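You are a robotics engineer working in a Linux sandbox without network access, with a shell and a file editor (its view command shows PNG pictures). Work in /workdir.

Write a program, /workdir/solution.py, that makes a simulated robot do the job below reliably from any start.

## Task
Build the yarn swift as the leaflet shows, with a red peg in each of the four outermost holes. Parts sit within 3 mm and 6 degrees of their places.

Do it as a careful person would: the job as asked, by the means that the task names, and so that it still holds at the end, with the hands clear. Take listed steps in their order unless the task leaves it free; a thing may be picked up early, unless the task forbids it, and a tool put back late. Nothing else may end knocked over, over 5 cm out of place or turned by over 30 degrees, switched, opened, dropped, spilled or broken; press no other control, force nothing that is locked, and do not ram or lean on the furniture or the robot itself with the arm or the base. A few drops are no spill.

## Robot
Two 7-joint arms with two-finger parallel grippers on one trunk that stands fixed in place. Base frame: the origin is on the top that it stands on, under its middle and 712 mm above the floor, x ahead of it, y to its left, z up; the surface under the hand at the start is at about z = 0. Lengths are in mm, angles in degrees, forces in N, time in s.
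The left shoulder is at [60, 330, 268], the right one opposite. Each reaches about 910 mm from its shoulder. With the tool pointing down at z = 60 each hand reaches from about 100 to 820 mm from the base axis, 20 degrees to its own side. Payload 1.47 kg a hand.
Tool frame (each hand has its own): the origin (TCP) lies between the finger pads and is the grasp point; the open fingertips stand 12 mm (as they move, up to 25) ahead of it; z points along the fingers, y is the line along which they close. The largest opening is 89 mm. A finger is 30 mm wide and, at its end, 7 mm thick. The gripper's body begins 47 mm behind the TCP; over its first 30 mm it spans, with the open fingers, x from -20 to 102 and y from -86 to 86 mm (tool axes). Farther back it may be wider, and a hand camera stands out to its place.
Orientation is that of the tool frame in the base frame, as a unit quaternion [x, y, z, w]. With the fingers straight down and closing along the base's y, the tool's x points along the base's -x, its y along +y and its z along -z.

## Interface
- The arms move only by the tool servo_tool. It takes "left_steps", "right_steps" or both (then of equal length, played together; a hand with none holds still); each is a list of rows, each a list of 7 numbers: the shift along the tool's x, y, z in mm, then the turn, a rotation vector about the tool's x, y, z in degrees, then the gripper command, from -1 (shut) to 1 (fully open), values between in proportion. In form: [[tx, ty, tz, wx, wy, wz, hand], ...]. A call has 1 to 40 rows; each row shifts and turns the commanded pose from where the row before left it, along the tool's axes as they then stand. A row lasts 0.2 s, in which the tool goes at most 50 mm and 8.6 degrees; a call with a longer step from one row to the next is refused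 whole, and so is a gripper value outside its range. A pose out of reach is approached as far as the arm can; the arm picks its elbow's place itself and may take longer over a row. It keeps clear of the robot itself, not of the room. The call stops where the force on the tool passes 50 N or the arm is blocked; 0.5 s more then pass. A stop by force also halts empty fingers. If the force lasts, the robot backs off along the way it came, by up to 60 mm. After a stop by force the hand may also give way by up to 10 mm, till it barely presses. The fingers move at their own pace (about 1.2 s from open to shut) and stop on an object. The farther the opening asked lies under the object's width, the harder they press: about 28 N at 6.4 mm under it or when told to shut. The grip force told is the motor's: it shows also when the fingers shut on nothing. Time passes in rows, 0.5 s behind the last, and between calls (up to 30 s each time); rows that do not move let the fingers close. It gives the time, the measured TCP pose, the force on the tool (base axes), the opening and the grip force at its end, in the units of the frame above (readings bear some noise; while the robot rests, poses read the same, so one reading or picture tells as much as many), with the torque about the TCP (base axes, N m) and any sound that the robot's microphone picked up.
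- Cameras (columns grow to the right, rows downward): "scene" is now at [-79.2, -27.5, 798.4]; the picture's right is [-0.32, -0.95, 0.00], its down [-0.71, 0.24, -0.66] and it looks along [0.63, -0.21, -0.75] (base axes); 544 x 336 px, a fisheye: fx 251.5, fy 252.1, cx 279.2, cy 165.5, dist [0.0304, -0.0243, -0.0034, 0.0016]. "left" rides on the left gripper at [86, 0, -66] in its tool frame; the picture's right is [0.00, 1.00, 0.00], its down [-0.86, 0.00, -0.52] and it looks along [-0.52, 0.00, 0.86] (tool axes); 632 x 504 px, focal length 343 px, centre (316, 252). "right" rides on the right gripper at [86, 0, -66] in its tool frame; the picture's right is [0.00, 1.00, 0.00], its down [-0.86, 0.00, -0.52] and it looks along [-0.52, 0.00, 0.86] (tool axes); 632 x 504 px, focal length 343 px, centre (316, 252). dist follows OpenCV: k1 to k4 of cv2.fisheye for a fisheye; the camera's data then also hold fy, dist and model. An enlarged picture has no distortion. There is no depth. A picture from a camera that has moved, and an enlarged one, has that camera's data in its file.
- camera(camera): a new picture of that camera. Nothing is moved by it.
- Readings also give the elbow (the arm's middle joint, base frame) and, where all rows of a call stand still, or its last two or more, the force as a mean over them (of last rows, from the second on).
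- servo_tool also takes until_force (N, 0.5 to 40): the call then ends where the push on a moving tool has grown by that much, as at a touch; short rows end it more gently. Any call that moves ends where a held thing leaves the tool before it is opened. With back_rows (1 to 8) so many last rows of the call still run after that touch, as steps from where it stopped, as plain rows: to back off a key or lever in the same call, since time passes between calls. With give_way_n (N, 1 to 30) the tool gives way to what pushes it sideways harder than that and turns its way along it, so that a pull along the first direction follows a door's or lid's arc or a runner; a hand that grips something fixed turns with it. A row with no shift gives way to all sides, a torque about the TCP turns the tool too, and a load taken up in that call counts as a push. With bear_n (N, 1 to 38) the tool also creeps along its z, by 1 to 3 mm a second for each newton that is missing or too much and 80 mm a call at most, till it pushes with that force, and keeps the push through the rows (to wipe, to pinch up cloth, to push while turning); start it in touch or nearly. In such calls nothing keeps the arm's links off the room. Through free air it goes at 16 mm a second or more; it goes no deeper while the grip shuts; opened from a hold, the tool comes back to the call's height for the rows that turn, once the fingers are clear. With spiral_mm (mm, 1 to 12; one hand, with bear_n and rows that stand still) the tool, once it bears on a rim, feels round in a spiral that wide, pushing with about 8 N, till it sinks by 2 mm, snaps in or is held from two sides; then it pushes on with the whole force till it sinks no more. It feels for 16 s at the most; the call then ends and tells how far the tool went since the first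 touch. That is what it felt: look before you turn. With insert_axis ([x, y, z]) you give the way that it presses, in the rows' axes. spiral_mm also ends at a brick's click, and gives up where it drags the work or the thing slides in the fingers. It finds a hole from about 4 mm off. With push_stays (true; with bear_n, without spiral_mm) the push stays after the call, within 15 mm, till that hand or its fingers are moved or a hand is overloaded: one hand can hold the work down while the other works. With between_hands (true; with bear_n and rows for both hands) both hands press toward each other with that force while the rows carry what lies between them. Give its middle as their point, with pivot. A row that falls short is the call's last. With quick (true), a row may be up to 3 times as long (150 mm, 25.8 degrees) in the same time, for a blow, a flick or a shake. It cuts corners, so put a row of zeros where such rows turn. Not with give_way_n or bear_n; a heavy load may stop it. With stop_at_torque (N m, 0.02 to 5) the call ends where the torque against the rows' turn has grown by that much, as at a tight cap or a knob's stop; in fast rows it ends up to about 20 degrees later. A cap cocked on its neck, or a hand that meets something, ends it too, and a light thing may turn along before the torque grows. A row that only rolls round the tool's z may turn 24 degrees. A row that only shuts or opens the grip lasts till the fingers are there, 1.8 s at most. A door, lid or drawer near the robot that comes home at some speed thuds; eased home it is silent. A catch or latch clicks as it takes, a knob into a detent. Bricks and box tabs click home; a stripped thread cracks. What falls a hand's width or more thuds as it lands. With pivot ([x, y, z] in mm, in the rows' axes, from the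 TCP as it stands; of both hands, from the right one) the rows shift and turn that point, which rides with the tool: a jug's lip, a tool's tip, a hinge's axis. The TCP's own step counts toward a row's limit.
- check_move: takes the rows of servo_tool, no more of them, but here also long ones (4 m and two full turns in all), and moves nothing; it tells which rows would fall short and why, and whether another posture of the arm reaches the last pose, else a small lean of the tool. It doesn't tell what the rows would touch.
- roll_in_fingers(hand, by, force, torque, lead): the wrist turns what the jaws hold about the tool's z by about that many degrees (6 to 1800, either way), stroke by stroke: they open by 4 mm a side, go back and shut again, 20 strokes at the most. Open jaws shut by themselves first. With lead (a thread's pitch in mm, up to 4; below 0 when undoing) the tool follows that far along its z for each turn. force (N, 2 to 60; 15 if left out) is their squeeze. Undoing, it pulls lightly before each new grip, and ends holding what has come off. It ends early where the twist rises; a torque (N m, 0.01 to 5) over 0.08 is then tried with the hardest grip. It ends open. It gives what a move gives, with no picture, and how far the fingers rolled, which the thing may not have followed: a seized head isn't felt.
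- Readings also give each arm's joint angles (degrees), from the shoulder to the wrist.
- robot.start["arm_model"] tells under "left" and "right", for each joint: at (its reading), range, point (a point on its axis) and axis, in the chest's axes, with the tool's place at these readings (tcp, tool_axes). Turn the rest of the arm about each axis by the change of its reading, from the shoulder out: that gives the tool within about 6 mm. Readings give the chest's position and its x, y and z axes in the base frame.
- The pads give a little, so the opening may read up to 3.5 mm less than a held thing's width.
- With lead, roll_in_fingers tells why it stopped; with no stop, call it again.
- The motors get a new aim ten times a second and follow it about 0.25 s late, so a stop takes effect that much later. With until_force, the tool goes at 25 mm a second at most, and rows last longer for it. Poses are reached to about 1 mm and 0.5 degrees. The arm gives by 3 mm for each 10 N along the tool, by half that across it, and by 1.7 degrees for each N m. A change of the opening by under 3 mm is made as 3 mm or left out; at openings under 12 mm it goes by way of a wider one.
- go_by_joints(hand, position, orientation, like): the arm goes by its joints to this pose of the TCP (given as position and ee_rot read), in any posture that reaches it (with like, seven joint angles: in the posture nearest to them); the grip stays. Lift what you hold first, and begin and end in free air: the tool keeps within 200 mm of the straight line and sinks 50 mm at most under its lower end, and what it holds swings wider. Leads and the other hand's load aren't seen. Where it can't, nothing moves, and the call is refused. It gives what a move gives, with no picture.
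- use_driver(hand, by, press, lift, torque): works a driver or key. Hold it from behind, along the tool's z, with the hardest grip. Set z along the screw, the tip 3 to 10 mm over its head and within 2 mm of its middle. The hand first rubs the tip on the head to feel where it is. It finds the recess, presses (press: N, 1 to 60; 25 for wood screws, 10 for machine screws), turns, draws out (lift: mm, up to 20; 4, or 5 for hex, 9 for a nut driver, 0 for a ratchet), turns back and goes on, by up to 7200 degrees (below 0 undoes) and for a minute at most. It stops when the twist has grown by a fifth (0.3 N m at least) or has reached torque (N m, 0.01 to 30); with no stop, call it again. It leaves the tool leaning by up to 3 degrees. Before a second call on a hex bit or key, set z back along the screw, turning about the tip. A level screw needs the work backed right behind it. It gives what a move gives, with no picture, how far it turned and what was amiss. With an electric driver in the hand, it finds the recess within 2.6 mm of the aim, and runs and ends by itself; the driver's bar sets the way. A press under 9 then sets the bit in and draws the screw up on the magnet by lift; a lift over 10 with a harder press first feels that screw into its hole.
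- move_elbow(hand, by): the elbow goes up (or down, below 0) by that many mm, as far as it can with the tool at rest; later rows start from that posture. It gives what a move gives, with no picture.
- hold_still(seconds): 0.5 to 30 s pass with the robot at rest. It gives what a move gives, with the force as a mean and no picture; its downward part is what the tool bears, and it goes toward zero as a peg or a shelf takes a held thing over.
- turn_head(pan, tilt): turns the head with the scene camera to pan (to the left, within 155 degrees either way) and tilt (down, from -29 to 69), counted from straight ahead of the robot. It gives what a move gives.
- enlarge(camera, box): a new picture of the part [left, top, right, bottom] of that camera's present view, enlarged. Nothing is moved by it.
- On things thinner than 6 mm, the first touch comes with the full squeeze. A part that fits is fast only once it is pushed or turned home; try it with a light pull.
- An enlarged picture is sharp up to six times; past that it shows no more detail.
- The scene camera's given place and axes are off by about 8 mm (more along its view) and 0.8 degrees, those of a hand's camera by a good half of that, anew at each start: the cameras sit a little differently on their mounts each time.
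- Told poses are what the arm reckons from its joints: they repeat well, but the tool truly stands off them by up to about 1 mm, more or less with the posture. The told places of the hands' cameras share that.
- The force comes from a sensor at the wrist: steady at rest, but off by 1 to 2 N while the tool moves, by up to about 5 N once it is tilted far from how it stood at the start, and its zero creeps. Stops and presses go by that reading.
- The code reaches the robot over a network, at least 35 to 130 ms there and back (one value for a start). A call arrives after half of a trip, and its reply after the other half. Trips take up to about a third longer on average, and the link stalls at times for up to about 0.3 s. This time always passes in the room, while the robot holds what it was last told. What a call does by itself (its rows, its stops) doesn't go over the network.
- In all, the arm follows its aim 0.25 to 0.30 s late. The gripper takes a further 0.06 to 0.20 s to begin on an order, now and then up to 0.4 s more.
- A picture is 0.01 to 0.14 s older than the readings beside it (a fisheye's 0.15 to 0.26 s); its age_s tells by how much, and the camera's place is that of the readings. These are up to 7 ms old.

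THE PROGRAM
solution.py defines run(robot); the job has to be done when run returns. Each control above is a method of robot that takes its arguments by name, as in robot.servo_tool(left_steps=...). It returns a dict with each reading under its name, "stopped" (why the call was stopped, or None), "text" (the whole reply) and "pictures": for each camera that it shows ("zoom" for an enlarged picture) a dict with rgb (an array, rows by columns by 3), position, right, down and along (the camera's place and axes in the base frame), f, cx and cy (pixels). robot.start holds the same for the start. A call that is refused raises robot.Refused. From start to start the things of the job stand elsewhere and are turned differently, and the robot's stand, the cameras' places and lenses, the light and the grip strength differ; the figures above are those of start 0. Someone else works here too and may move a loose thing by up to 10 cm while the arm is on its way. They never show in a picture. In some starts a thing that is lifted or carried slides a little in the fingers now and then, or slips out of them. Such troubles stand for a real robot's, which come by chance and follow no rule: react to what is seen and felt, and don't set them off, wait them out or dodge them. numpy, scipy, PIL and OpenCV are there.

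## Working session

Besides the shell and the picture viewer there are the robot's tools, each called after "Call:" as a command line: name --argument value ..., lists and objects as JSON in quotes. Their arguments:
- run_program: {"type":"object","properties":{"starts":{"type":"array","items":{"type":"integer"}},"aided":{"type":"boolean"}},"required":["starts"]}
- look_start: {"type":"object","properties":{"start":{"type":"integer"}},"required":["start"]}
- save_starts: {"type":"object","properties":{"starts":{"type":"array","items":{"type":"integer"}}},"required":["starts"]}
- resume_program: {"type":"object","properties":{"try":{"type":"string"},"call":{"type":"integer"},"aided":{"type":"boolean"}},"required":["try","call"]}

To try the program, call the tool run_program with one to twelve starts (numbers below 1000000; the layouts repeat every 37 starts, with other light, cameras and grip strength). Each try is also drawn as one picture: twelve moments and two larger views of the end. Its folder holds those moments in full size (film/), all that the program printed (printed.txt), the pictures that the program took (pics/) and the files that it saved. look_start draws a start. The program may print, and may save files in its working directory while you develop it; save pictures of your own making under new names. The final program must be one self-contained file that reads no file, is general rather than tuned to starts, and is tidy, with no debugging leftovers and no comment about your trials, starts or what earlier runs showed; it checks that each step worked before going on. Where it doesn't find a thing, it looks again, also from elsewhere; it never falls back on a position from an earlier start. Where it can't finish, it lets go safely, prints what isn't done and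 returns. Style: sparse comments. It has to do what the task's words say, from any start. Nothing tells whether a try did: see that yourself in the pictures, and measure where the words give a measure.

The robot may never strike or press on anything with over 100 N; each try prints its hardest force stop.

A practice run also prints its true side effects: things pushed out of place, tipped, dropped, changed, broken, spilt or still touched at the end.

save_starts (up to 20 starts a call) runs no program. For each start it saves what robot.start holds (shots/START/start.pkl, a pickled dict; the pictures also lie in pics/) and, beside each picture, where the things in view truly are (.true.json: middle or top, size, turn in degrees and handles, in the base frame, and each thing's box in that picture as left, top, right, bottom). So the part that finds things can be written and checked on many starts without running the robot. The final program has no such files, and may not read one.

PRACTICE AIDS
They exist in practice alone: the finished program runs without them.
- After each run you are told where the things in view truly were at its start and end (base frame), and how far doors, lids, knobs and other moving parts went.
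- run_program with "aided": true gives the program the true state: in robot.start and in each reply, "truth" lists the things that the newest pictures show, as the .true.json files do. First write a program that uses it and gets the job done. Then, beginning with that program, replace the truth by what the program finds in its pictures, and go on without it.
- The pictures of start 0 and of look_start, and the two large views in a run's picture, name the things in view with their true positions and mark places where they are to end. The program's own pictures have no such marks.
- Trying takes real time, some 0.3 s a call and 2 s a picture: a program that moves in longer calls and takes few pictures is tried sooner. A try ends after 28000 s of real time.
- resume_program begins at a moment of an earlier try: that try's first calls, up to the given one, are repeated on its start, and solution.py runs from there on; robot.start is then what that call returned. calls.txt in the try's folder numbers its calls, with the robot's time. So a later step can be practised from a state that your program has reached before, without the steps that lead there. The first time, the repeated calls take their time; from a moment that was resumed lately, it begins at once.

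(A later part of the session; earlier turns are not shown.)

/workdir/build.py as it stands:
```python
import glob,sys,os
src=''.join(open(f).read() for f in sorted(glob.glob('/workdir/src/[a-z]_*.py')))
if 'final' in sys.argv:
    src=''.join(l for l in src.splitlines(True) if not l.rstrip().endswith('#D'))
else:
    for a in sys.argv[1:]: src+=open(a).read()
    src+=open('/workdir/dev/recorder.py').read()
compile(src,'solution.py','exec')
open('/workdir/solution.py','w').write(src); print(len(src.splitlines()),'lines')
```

Call:
run_program --starts '[198,204,203,189,191,193,195,197,199,206]' --aided true

```text
start 198: the program ran to its end; ended at 201 s after 135 calls; force stops 0; side effects: none; picture: runs/106_start198/film.png
truly, at the start (base frame, mm): swift cross foot middle [320.0, -83.0, 18.0], turned 93.0 degrees; swift spindle middle [255.0, -50.0, 50.0], turned -90.0 degrees; swift collar middle [386.0, -19.0, 17.0], turned -132.0 degrees; plain swift arm middle [150.0, -155.0, 15.0], turned -90.0 degrees; teal swift arm middle [150.0, -545.0, 15.0], turned -90.0 degrees; swift peg middle [255.0, -580.0, 53.0], turned -90.0 degrees; swift peg middle [255.0, -665.0, 53.0], turned -90.0 degrees; swift peg middle [345.0, -580.0, 53.0], turned -90.0 degrees; swift peg middle [345.0, -665.0, 53.0], turned -90.0 degrees; felt pen middle [612.0, -124.0, 298.0], turned 56.0 degrees; jute pouch middle [635.0, -93.0, 310.0], turned -90.0 degrees; sealed crayon case middle [625.0, 136.0, 422.0], turned -90.0 degrees; twine roll middle [623.0, -333.0, 322.0], turned -90.0 degrees; twine roll middle [623.0, -333.0, 246.0], turned -90.0 degrees; yarn swift leaflet middle [510.0, -350.0, 133.0], turned -90.0 degrees; twine roll middle [623.0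, -397.0, 322.0], turned -90.0 degrees
truly, at the end (base frame, mm): swift cross foot middle [285.0, -350.0, 18.0], turned 0.0 degrees; swift spindle middle [285.0, -350.0, 54.0], turned -150.0 degrees; swift collar middle [284.0, -351.0, 41.0], turned -178.0 degrees; plain swift arm middle [150.0, -155.0, 15.0], turned -90.0 degrees; teal swift arm middle [150.0, -545.0, 15.0], turned -90.0 degrees; swift peg middle [255.0, -580.0, 53.0], turned -90.0 degrees; swift peg middle [345.0, -580.0, 53.0], turned -90.0 degrees; swift bottom foot middle [285.0, -350.0, 18.0], turned -90.0 degrees; swift project board middle [265.0, -350.0, 14.0], turned -90.0 degrees; yarn swift leaflet middle [510.0, -350.0, 133.0], turned -90.0 degrees; paper towel roll middle [590.0, 433.0, 302.0], turned 90.0 degrees; sealed crayon case middle [625.0, 136.0, 422.0], turned -90.0 degrees; twine roll middle [623.0, -333.0, 246.0], turned -90.0 degrees; twine roll middle [623.0, -397.0, 246.0], turned -90.0 degrees; twine roll middle [623.0, -461.0, 246.0], turned -90.0 degrees; big clear tub middle [623.0, -397.0, 296.0], turned -90.0 degrees
truly, parts that move: left socket flap turns from 0 (shut) to 95 (open) degrees: -0 at the start, -0 to -0 on the way, -0 at the end
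CRASH ^^^^^^^^
  File "solution.py", line 1787, in transfer
    self.insert(plan.seat)
    ~~~~~~~~~~~^^^^^^^^^^^
  File "solution.py", line 2079, in _insert
    raise SystemError('stop')
SystemError: stop

start 204: the program ran to its end; ended at 220 s after 165 calls; force stops 0; side effects: none; picture: runs/106_start204/film.png
truly, at the start (base frame, mm): swift cross foot middle [308.0, 40.0, 17.0], turned -18.0 degrees; swift collar middle [218.0, -171.0, 17.0], turned -52.0 degrees; plain swift arm middle [150.0, -155.0, 15.0], turned -90.0 degrees; teal swift arm middle [159.0, -614.0, 15.0], turned -103.0 degrees; swift peg middle [255.0, -580.0, 53.0], turned -90.0 degrees; swift peg middle [255.0, -665.0, 53.0], turned -90.0 degrees; swift peg middle [345.0, -580.0, 53.0], turned -90.0 degrees; swift peg middle [345.0, -665.0, 53.0], turned -90.0 degrees; felt pen middle [612.0, -80.0, 302.0], turned -99.0 degrees; felt pen middle [612.0, -95.0, 302.0], turned 50.0 degrees; felt pen middle [612.0, -124.0, 298.0], turned 56.0 degrees; jute pouch middle [635.0, -93.0, 310.0], turned -90.0 degrees; felt pen middle [629.0, -113.0, 295.0], turned -165.0 degrees; sealed crayon case middle [625.0, 136.0, 422.0], turned -90.0 degrees; twine roll middle [623.0, -333.0, 322.0], turned -90.0 degrees; twine roll middle [623.0, -333.0, 246.0], turned -90.0 degrees
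truly, at the end (base frame, mm): swift cross foot middle [285.0, -350.0, 18.0], turned 0.0 degrees; swift spindle middle [285.0, -350.0, 54.0], turned -150.0 degrees; swift collar middle [284.0, -351.0, 41.0], turned -134.0 degrees; plain swift arm middle [150.0, -155.0, 15.0], turned -90.0 degrees; teal swift arm middle [159.0, -614.0, 15.0], turned -103.0 degrees; swift peg middle [255.0, -580.0, 53.0], turned -90.0 degrees; swift peg middle [345.0, -580.0, 53.0], turned -90.0 degrees; swift bottom foot middle [285.0, -350.0, 18.0], turned -90.0 degrees; swift project board middle [265.0, -350.0, 14.0], turned -90.0 degrees; yarn swift leaflet middle [510.0, -350.0, 133.0], turned -90.0 degrees; paper towel roll middle [590.0, 433.0, 302.0], turned 90.0 degrees; twine roll middle [623.0, -333.0, 246.0], turned -90.0 degrees; twine roll middle [623.0, -397.0, 246.0], turned -90.0 degrees; sealed crayon case middle [625.0, 136.0, 422.0], turned -90.0 degrees; big clear tub middle [623.0, -397.0, 296.0], turned -90.0 degrees; twine roll middle [623.0, -461.0, 246.0], turned -90.0 degrees
truly, parts that move: left socket flap turns from 0 (shut) to 95 (open) degrees: -0 at the start, -0 to -0 on the way, -0 at the end
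Looking again: stopped in row 16 (right hand): the held thing left the tool; the commanded pose is now the measured one
CRASH ^^^^^^^^
  File "solution.py", line 1787, in transfer
    self.insert(plan.seat)
    ~~~~~~~~~~~^^^^^^^^^^^
  File "solution.py", line 2079, in _insert
    raise SystemError('stop')
SystemError: stop

start 203: the program ran to its end; ended at 182 s after 129 calls; force stops 0; side effects: none; picture: runs/106_start203/film.png
truly, at the start (base frame, mm): swift cross foot middle [384.0, -6.0, 18.0], turned -176.0 degrees; swift collar middle [293.0, -135.0, 17.0], turned -178.0 degrees; plain swift arm middle [166.0, -62.0, 15.0], turned 88.0 degrees; teal swift arm middle [204.0, -573.0, 15.0], turned 90.0 degrees; swift peg middle [255.0, -530.0, 53.0], turned -90.0 degrees; swift peg middle [255.0, -615.0, 53.0], turned -90.0 degrees; swift peg middle [345.0, -530.0, 53.0], turned -90.0 degrees; swift peg middle [345.0, -615.0, 53.0], turned -90.0 degrees; jute pouch middle [635.0, -43.0, 310.0], turned -90.0 degrees; twine roll middle [624.0, -283.0, 322.0], turned -90.0 degrees; twine roll middle [624.0, -283.0, 246.0], turned -90.0 degrees; yarn swift leaflet middle [510.0, -300.0, 133.0], turned -90.0 degrees; twine roll middle [624.0, -347.0, 322.0], turned -90.0 degrees; big clear tub middle [624.0, -347.0, 296.0], turned -90.0 degrees; sealed crayon case middle [625.0, 187.0, 422.0], turned -90.0 degrees; big tub lid middle [624.0, -347.0, 394.0], turned -90.0 degrees
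truly, at the end (base frame, mm): swift cross foot middle [285.0, -300.0, 18.0], turned -180.0 degrees; swift spindle middle [285.0, -299.0, 54.0], turned -135.0 degrees; swift collar middle [285.0, -299.0, 41.0], turned 136.0 degrees; plain swift arm middle [166.0, -62.0, 15.0], turned 88.0 degrees; teal swift arm middle [204.0, -573.0, 15.0], turned 90.0 degrees; swift peg middle [255.0, -530.0, 53.0], turned -90.0 degrees; swift peg middle [345.0, -530.0, 53.0], turned -90.0 degrees; swift peg middle [345.0, -615.0, 53.0], turned -90.0 degrees; swift bottom foot middle [285.0, -300.0, 18.0], turned -90.0 degrees; swift project board middle [265.0, -300.0, 14.0], turned -90.0 degrees; yarn swift leaflet middle [510.0, -300.0, 133.0], turned -90.0 degrees; paper towel roll middle [590.0, 483.0, 302.0], turned 90.0 degrees; twine roll middle [624.0, -283.0, 246.0], turned -90.0 degrees; twine roll middle [624.0, -347.0, 246.0], turned -90.0 degrees; sealed crayon case middle [625.0, 187.0, 422.0], turned -90.0 degrees; big clear tub middle [624.0, -347.0, 296.0], turned -90.0 degrees
truly, parts that move: left socket flap turns from 0 (shut) to 95 (open) degrees: -0 at the start, -0 to -0 on the way, -0 at the end
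CRASH ^^^^^^^^
  File "solution.py", line 1787, in transfer
    self.insert(plan.seat)
    ~~~~~~~~~~~^^^^^^^^^^^
  File "solution.py", line 2079, in _insert
    raise SystemError('stop')
SystemError: stop

start 189: the program ran to its end; ended at 236 s after 174 calls; force stops 0; side effects: none; picture: runs/106_start189/film.png
truly, at the start (base frame, mm): swift cross foot middle [365.0, -90.0, 18.0], turned -90.0 degrees; swift spindle middle [255.0, -50.0, 50.0], turned -90.0 degrees; swift collar middle [303.0, 4.0, 17.0], turned 150.0 degrees; plain swift arm middle [150.0, -155.0, 15.0], turned -90.0 degrees; teal swift arm middle [150.0, -545.0, 15.0], turned -90.0 degrees; swift peg middle [255.0, -580.0, 53.0], turned -90.0 degrees; swift peg middle [255.0, -665.0, 53.0], turned -90.0 degrees; swift peg middle [345.0, -580.0, 53.0], turned -90.0 degrees; swift peg middle [345.0, -665.0, 53.0], turned -90.0 degrees; felt pen middle [612.0, -80.0, 302.0], turned -99.0 degrees; felt pen middle [612.0, -95.0, 302.0], turned 50.0 degrees; felt pen middle [625.0, -99.0, 298.0], turned -103.0 degrees; felt pen middle [612.0, -124.0, 298.0], turned 56.0 degrees; felt pen middle [629.0, -113.0, 295.0], turned -165.0 degrees; jute pouch middle [635.0, -93.0, 310.0], turned -90.0 degrees; sealed crayon case middle [625.0, 136.0, 422.0], turned -90.0 degrees
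truly, at the end (base frame, mm): swift cross foot middle [285.0, -350.0, 18.0], turned -180.0 degrees; swift spindle middle [285.0, -350.0, 54.0], turned -150.0 degrees; swift collar middle [285.0, -351.0, 41.0], turned 90.0 degrees; plain swift arm middle [150.0, -155.0, 15.0], turned -90.0 degrees; teal swift arm middle [150.0, -545.0, 15.0], turned -90.0 degrees; swift peg middle [255.0, -580.0, 53.0], turned -90.0 degrees; swift peg middle [255.0, -665.0, 53.0], turned -90.0 degrees; swift peg middle [345.0, -665.0, 53.0], turned -90.0 degrees; swift bottom foot middle [285.0, -350.0, 18.0], turned -90.0 degrees; swift project board middle [265.0, -350.0, 14.0], turned -90.0 degrees; yarn swift leaflet middle [510.0, -350.0, 133.0], turned -90.0 degrees; paper towel roll middle [590.0, 433.0, 302.0], turned 90.0 degrees; twine roll middle [623.0, -333.0, 246.0], turned -90.0 degrees; twine roll middle [623.0, -397.0, 246.0], turned -90.0 degrees; sealed crayon case middle [625.0, 136.0, 422.0], turned -90.0 degrees; twine roll middle [623.0, -461.0, 246.0], turned -90.0 degrees
truly, parts that move: left socket flap turns from 0 (shut) to 95 (open) degrees: -0 at the start, -0 to -0 on the way, -0 at the end
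Looking again: the collar isn't where it was seen
CRASH ^^^^^^^^
  File "solution.py", line 1787, in transfer
    self.insert(plan.seat)
    ~~~~~~~~~~~^^^^^^^^^^^
  File "solution.py", line 2079, in _insert
    raise SystemError('stop')
SystemError: stop

start 191: the program ran to its end; ended at 262 s after 188 calls; force stops 0; side effects: none; picture: runs/106_start191/film.png
truly, at the start (base frame, mm): swift cross foot middle [365.0, -90.0, 18.0], turned -90.0 degrees; swift collar middle [261.0, -5.0, 17.0], turned 109.0 degrees; plain swift arm middle [161.0, -194.0, 15.0], turned 87.0 degrees; teal swift arm middle [162.0, -587.0, 15.0], turned 75.0 degrees; swift peg middle [255.0, -580.0, 53.0], turned -90.0 degrees; swift peg middle [255.0, -665.0, 53.0], turned -90.0 degrees; swift peg middle [345.0, -580.0, 53.0], turned -90.0 degrees; swift peg middle [345.0, -665.0, 53.0], turned -90.0 degrees; jute pouch middle [635.0, -93.0, 310.0], turned -90.0 degrees; twine roll middle [623.0, -333.0, 246.0], turned -90.0 degrees; twine roll middle [623.0, -333.0, 322.0], turned -90.0 degrees; sealed crayon case middle [625.0, 136.0, 422.0], turned -90.0 degrees; yarn swift leaflet middle [510.0, -350.0, 133.0], turned -90.0 degrees; twine roll middle [623.0, -397.0, 246.0], turned -90.0 degrees; big clear tub middle [623.0, -397.0, 296.0], turned -90.0 degrees; twine roll middle [623.0, -397.0, 322.0], turned -90.0 degrees
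truly, at the end (base frame, mm): swift cross foot middle [285.0, -350.0, 18.0], turned 180.0 degrees; swift spindle middle [285.0, -350.0, 54.0], turned -149.0 degrees; swift collar middle [285.0, -350.0, 41.0], turned 90.0 degrees; plain swift arm middle [161.0, -194.0, 15.0], turned 87.0 degrees; teal swift arm middle [162.0, -587.0, 15.0], turned 75.0 degrees; swift peg middle [255.0, -580.0, 53.0], turned -90.0 degrees; swift peg middle [255.0, -665.0, 53.0], turned -90.0 degrees; swift peg middle [345.0, -580.0, 53.0], turned -90.0 degrees; swift peg middle [345.0, -665.0, 53.0], turned -90.0 degrees; swift bottom foot middle [285.0, -350.0, 18.0], turned -90.0 degrees; swift project board middle [265.0, -350.0, 14.0], turned -90.0 degrees; yarn swift leaflet middle [510.0, -350.0, 133.0], turned -90.0 degrees; paper towel roll middle [590.0, 433.0, 302.0], turned 90.0 degrees; sealed crayon case middle [625.0, 136.0, 422.0], turned -90.0 degrees; twine roll middle [623.0, -333.0, 246.0], turned -90.0 degrees; twine roll middle [623.0, -397.0, 246.0], turned -90.0 degrees
truly, parts that move: left socket flap turns from 0 (shut) to 95 (open) degrees: -0 at the start, -0 to -0 on the way, -0 at the end
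Looking again: stopped in row 8 (right hand): the held thing left the tool; the commanded pose is now the measured one
Looking again: the collar isn't where it was seen
CRASH ^^^^^^^^
  File "solution.py", line 1787, in transfer
    self.insert(plan.seat)
    ~~~~~~~~~~~^^^^^^^^^^^
  File "solution.py", line 2079, in _insert
    raise SystemError('stop')
SystemError: stop

start 193: the program ran to its end; ended at 473 s after 352 calls; force stops 0; side effects: none; picture: runs/106_start193/film.png
truly, at the start (base frame, mm): swift cross foot middle [362.0, -12.0, 18.0], turned 96.0 degrees; swift spindle middle [255.0, 0.0, 50.0], turned -90.0 degrees; swift collar middle [208.0, -365.0, 17.0], turned -13.0 degrees; plain swift arm middle [150.0, -105.0, 15.0], turned -90.0 degrees; teal swift arm middle [131.0, -577.0, 15.0], turned -116.0 degrees; swift peg middle [255.0, -530.0, 53.0], turned -90.0 degrees; swift peg middle [255.0, -615.0, 53.0], turned -90.0 degrees; swift peg middle [345.0, -530.0, 53.0], turned -90.0 degrees; swift peg middle [345.0, -615.0, 53.0], turned -90.0 degrees; twine roll middle [623.0, -283.0, 246.0], turned -90.0 degrees; yarn swift leaflet middle [510.0, -300.0, 133.0], turned -90.0 degrees; twine roll middle [623.0, -283.0, 322.0], turned -90.0 degrees; twine roll middle [623.0, -347.0, 246.0], turned -90.0 degrees; big clear tub middle [623.0, -347.0, 296.0], turned -90.0 degrees; sealed crayon case middle [625.0, 186.0, 422.0], turned -90.0 degrees; twine roll middle [623.0, -347.0, 322.0], turned -90.0 degrees
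truly, at the end (base frame, mm): swift cross foot middle [285.0, -300.0, 18.0], turned 0.0 degrees; swift spindle middle [285.0, -300.0, 54.0], turned 73.0 degrees; swift collar middle [285.0, -300.0, 41.0], turned 0.0 degrees; plain swift arm middle [150.0, -105.0, 15.0], turned -90.0 degrees; teal swift arm middle [131.0, -577.0, 15.0], turned -116.0 degrees; swift peg middle [255.0, -530.0, 53.0], turned -90.0 degrees; swift peg middle [255.0, -615.0, 53.0], turned -90.0 degrees; swift peg middle [345.0, -530.0, 53.0], turned -90.0 degrees; swift peg middle [345.0, -615.0, 53.0], turned -90.0 degrees; swift bottom foot middle [285.0, -300.0, 18.0], turned -90.0 degrees; swift project board middle [265.0, -300.0, 14.0], turned -90.0 degrees; yarn swift leaflet middle [510.0, -300.0, 133.0], turned -90.0 degrees; paper towel roll middle [590.0, 483.0, 302.0], turned 90.0 degrees; sealed crayon case middle [625.0, 186.0, 422.0], turned -90.0 degrees; twine roll middle [623.0, -283.0, 246.0], turned -90.0 degrees; twine roll middle [623.0, -347.0, 246.0], turned -90.0 degrees
truly, parts that move: left socket flap turns from 0 (shut) to 95 (open) degrees: -0 at the start, -0 to -0 on the way, -0 at the end
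Looking again: stopped in row 10 (right hand): the held thing left the tool; the commanded pose is now the measured one
Looking again: stopped in row 3 (right hand): the held thing left the tool; the commanded pose is now the measured one
Looking again: the spindle lies the other way up
Looking again: the spindle lies the other way up
Looking again: the spindle isn't where it was seen
CRASH ^^^^^^^^
  File "solution.py", line 1787, in transfer
    self.insert(plan.seat)
    ~~~~~~~~~~~^^^^^^^^^^^
  File "solution.py", line 2079, in _insert
    raise SystemError('stop')
SystemError: stop

start 195: the program ran to its end; ended at 190 s after 125 calls; force stops 0; side effects: none; picture: runs/106_start195/film.png
truly, at the start (base frame, mm): swift cross foot middle [401.0, 547.0, 17.0], turned 0.0 degrees; swift collar middle [267.0, 606.0, 17.0], turned 162.0 degrees; plain swift arm middle [115.0, 453.0, 15.0], turned 7.0 degrees; teal swift arm middle [219.0, -122.0, 15.0], turned -1.0 degrees; swift peg middle [255.0, 20.0, 53.0], turned -90.0 degrees; swift peg middle [255.0, -65.0, 53.0], turned -90.0 degrees; swift peg middle [345.0, 20.0, 53.0], turned -90.0 degrees; swift peg middle [345.0, -65.0, 53.0], turned -90.0 degrees; twine roll middle [624.0, 139.0, 246.0], turned -90.0 degrees; big clear tub middle [624.0, 203.0, 296.0], turned -90.0 degrees; twine roll middle [624.0, 203.0, 322.0], turned -90.0 degrees; twine roll middle [624.0, 203.0, 246.0], turned -90.0 degrees; big tub lid middle [624.0, 203.0, 394.0], turned -90.0 degrees; felt pen middle [612.0, 520.0, 302.0], turned -99.0 degrees; felt pen middle [612.0, 505.0, 302.0], turned 50.0 degrees; felt pen middle [613.0, 536.0, 298.0], turned -100.0 degrees
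truly, at the end (base frame, mm): swift cross foot middle [285.0, 250.0, 18.0], turned 0.0 degrees; swift spindle middle [285.0, 250.0, 54.0], turned -165.0 degrees; swift collar middle [285.0, 250.0, 41.0], turned 90.0 degrees; plain swift arm middle [115.0, 453.0, 15.0], turned 7.0 degrees; teal swift arm middle [219.0, -122.0, 15.0], turned -1.0 degrees; swift peg middle [255.0, 20.0, 53.0], turned -90.0 degrees; swift peg middle [255.0, -65.0, 53.0], turned -90.0 degrees; swift peg middle [345.0, 20.0, 53.0], turned -90.0 degrees; swift peg middle [345.0, -65.0, 53.0], turned -90.0 degrees; swift bottom foot middle [285.0, 250.0, 18.0], turned -90.0 degrees; swift project board middle [265.0, 250.0, 14.0], turned -90.0 degrees; yarn swift leaflet middle [510.0, 250.0, 133.0], turned -90.0 degrees; felt pen middle [612.0, -479.0, 296.0], turned -88.0 degrees; felt pen middle [612.0, -501.0, 296.0], turned 147.0 degrees; felt pen middle [612.0, -520.0, 296.0], turned 142.0 degrees; felt pen middle [612.0, -536.0, 300.0], turned -111.0 degrees
CRASH ^^^^^^^^
  File "solution.py", line 1787, in transfer
    self.insert(plan.seat)
    ~~~~~~~~~~~^^^^^^^^^^^
  File "solution.py", line 2079, in _insert
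    raise SystemError('stop')
SystemError: stop

start 197: the program ran to its end; ended at 280 s after 201 calls; force stops 0; side effects: none; picture: runs/106_start197/film.png
truly, at the start (base frame, mm): swift cross foot middle [365.0, 110.0, 18.0], turned -90.0 degrees; swift spindle middle [255.0, 150.0, 50.0], turned -90.0 degrees; swift collar middle [205.0, 167.0, 17.0], turned 67.0 degrees; plain swift arm middle [150.0, 45.0, 15.0], turned -90.0 degrees; teal swift arm middle [209.0, -173.0, 15.0], turned -91.0 degrees; swift peg middle [255.0, -380.0, 53.0], turned -90.0 degrees; swift peg middle [255.0, -465.0, 53.0], turned -90.0 degrees; swift peg middle [345.0, -380.0, 53.0], turned -90.0 degrees; swift peg middle [345.0, -465.0, 53.0], turned -90.0 degrees; twine roll middle [623.0, -133.0, 246.0], turned -90.0 degrees; twine roll middle [623.0, -133.0, 322.0], turned -90.0 degrees; felt pen middle [629.0, 87.0, 295.0], turned -165.0 degrees; felt pen middle [612.0, 105.0, 302.0], turned 50.0 degrees; yarn swift leaflet middle [510.0, -150.0, 133.0], turned -90.0 degrees; felt pen middle [612.0, 120.0, 302.0], turned -99.0 degrees; jute pouch middle [635.0, 107.0, 310.0], turned -90.0 degrees
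truly, at the end (base frame, mm): swift cross foot middle [285.0, -150.0, 18.0], turned -180.0 degrees; swift spindle middle [285.0, -150.0, 54.0], turned -120.0 degrees; swift collar middle [285.0, -151.0, 41.0], turned 46.0 degrees; plain swift arm middle [150.0, 45.0, 15.0], turned -90.0 degrees; teal swift arm middle [198.0, -567.0, 9.0], turned -180.0 degrees; swift peg middle [255.0, -380.0, 53.0], turned -90.0 degrees; swift peg middle [255.0, -465.0, 53.0], turned -90.0 degrees; swift peg middle [345.0, -380.0, 53.0], turned -90.0 degrees; swift peg middle [345.0, -465.0, 53.0], turned -90.0 degrees; swift bottom foot middle [285.0, -150.0, 18.0], turned -90.0 degrees; swift project board middle [265.0, -150.0, 14.0], turned -90.0 degrees; yarn swift leaflet middle [510.0, -150.0, 133.0], turned -90.0 degrees; paper towel roll middle [590.0, 633.0, 302.0], turned 90.0 degrees; twine roll middle [623.0, -133.0, 246.0], turned -90.0 degrees; twine roll middle [623.0, -197.0, 246.0], turned -90.0 degrees; big clear tub middle [623.0, -197.0, 296.0], turned -90.0 degrees
Looking again: the collar isn't where it was seen
CRASH ^^^^^^^^
  File "solution.py", line 1787, in transfer
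    self.insert(plan.seat)
    ~~~~~~~~~~~^^^^^^^^^^^
  File "solution.py", line 2079, in _insert
    raise SystemError('stop')
SystemError: stop

start 199: the program ran to its end; ended at 214 s after 154 calls; force stops 0; side effects: none; picture: runs/106_start199/film.png
truly, at the start (base frame, mm): swift cross foot middle [340.0, 3.0, 18.0], turned -101.0 degrees; swift spindle middle [255.0, 50.0, 50.0], turned -90.0 degrees; swift collar middle [117.0, -246.0, 15.0], turned -169.0 degrees; plain swift arm middle [148.0, 30.0, 15.0], turned -104.0 degrees; teal swift arm middle [173.0, -544.0, 15.0], turned 92.0 degrees; swift peg middle [255.0, -480.0, 53.0], turned -90.0 degrees; swift peg middle [255.0, -565.0, 53.0], turned -90.0 degrees; swift peg middle [345.0, -565.0, 53.0], turned -90.0 degrees; felt pen middle [613.0, 36.0, 298.0], turned -100.0 degrees; jute pouch middle [635.0, 7.0, 310.0], turned -90.0 degrees; felt pen middle [623.0, 43.0, 298.0], turned 55.0 degrees; twine roll middle [624.0, -233.0, 246.0], turned -90.0 degrees; twine roll middle [624.0, -233.0, 322.0], turned -90.0 degrees; yarn swift leaflet middle [510.0, -250.0, 133.0], turned -90.0 degrees; twine roll middle [624.0, -297.0, 246.0], turned -90.0 degrees; big clear tub middle [624.0, -297.0, 296.0], turned -90.0 degrees
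truly, at the end (base frame, mm): swift cross foot middle [285.0, -250.0, 18.0], turned -180.0 degrees; swift spindle middle [285.0, -250.0, 54.0], turned -134.0 degrees; swift collar middle [284.0, -250.0, 41.0], turned 135.0 degrees; plain swift arm middle [148.0, 30.0, 15.0], turned -104.0 degrees; teal swift arm middle [173.0, -544.0, 15.0], turned 92.0 degrees; swift peg middle [255.0, -480.0, 53.0], turned -90.0 degrees; swift peg middle [255.0, -565.0, 53.0], turned -90.0 degrees; swift peg middle [345.0, -480.0, 53.0], turned -90.0 degrees; swift peg middle [345.0, -565.0, 53.0], turned -90.0 degrees; swift bottom foot middle [285.0, -250.0, 18.0], turned -90.0 degrees; swift project board middle [265.0, -250.0, 14.0], turned -90.0 degrees; yarn swift leaflet middle [510.0, -250.0, 133.0], turned -90.0 degrees; paper towel roll middle [590.0, 533.0, 302.0], turned 90.0 degrees; twine roll middle [624.0, -233.0, 246.0], turned -90.0 degrees; twine roll middle [624.0, -297.0, 246.0], turned -90.0 degrees; sealed crayon case middle [625.0, 237.0, 422.0], turned -90.0 degrees
truly, parts that move: left socket flap turns from 0 (shut) to 95 (open) degrees: -0 at the start, -0 to -0 on the way, -0 at the end
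CRASH ^^^^^^^^
  File "solution.py", line 1787, in transfer
    self.insert(plan.seat)
    ~~~~~~~~~~~^^^^^^^^^^^
  File "solution.py", line 2079, in _insert
    raise SystemError('stop')
SystemError: stop

start 206: the program ran to its end; ended at 196 s after 139 calls; force stops 0; side effects: none; picture: runs/106_start206/film.png
truly, at the start (base frame, mm): swift cross foot middle [418.0, 156.0, 17.0], turned -156.0 degrees; swift spindle middle [255.0, 150.0, 50.0], turned -90.0 degrees; swift collar middle [269.0, 87.0, 17.0], turned -105.0 degrees; plain swift arm middle [158.0, -55.0, 15.0], turned -100.0 degrees; teal swift arm middle [163.0, -511.0, 15.0], turned 90.0 degrees; swift peg middle [255.0, -380.0, 53.0], turned -90.0 degrees; swift peg middle [255.0, -465.0, 53.0], turned -90.0 degrees; swift peg middle [345.0, -380.0, 53.0], turned -90.0 degrees; swift peg middle [345.0, -465.0, 53.0], turned -90.0 degrees; twine roll middle [623.0, -133.0, 246.0], turned -90.0 degrees; felt pen middle [612.0, 76.0, 298.0], turned 56.0 degrees; twine roll middle [623.0, -133.0, 322.0], turned -90.0 degrees; yarn swift leaflet middle [510.0, -150.0, 133.0], turned -90.0 degrees; felt pen middle [629.0, 87.0, 295.0], turned -165.0 degrees; felt pen middle [612.0, 105.0, 302.0], turned 50.0 degrees; felt pen middle [625.0, 101.0, 298.0], turned -103.0 degrees
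truly, at the end (base frame, mm): swift cross foot middle [284.0, -150.0, 18.0], turned 180.0 degrees; swift spindle middle [284.0, -150.0, 54.0], turned -120.0 degrees; swift collar middle [284.0, -150.0, 41.0], turned -136.0 degrees; plain swift arm middle [158.0, -55.0, 15.0], turned -100.0 degrees; teal swift arm middle [163.0, -511.0, 15.0], turned 90.0 degrees; swift peg middle [255.0, -380.0, 53.0], turned -90.0 degrees; swift peg middle [255.0, -465.0, 53.0], turned -90.0 degrees; swift peg middle [345.0, -380.0, 53.0], turned -90.0 degrees; swift peg middle [345.0, -465.0, 53.0], turned -90.0 degrees; swift bottom foot middle [284.0, -150.0, 18.0], turned -90.0 degrees; swift project board middle [265.0, -150.0, 14.0], turned -90.0 degrees; yarn swift leaflet middle [510.0, -150.0, 133.0], turned -90.0 degrees; paper towel roll middle [590.0, 633.0, 302.0], turned 90.0 degrees; twine roll middle [623.0, -133.0, 246.0], turned -90.0 degrees; twine roll middle [623.0, -197.0, 246.0], turned -90.0 degrees; twine roll middle [623.0, -261.0, 246.0], turned -90.0 degrees
CRASH ^^^^^^^^
  File "solution.py", line 1787, in transfer
    self.insert(plan.seat)
    ~~~~~~~~~~~^^^^^^^^^^^
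  File "solution.py", line 2079, in _insert
    raise SystemError('stop')
SystemError: stop
```

```bash
cd /workdir && for f in runs/106*/log.txt; do grep -c felt $f; done | tr '\n' ' '; python build.py final && grep -cE "note\(|truth|#D|SystemError" solution.py; awk 'length>100' solution.py | wc -l; cp solution.py dev/final_107.py; cp -r src src_bak22
```

```text
2 2 2 2 2 2 2 2 2 2 2048 lines
0
0
```

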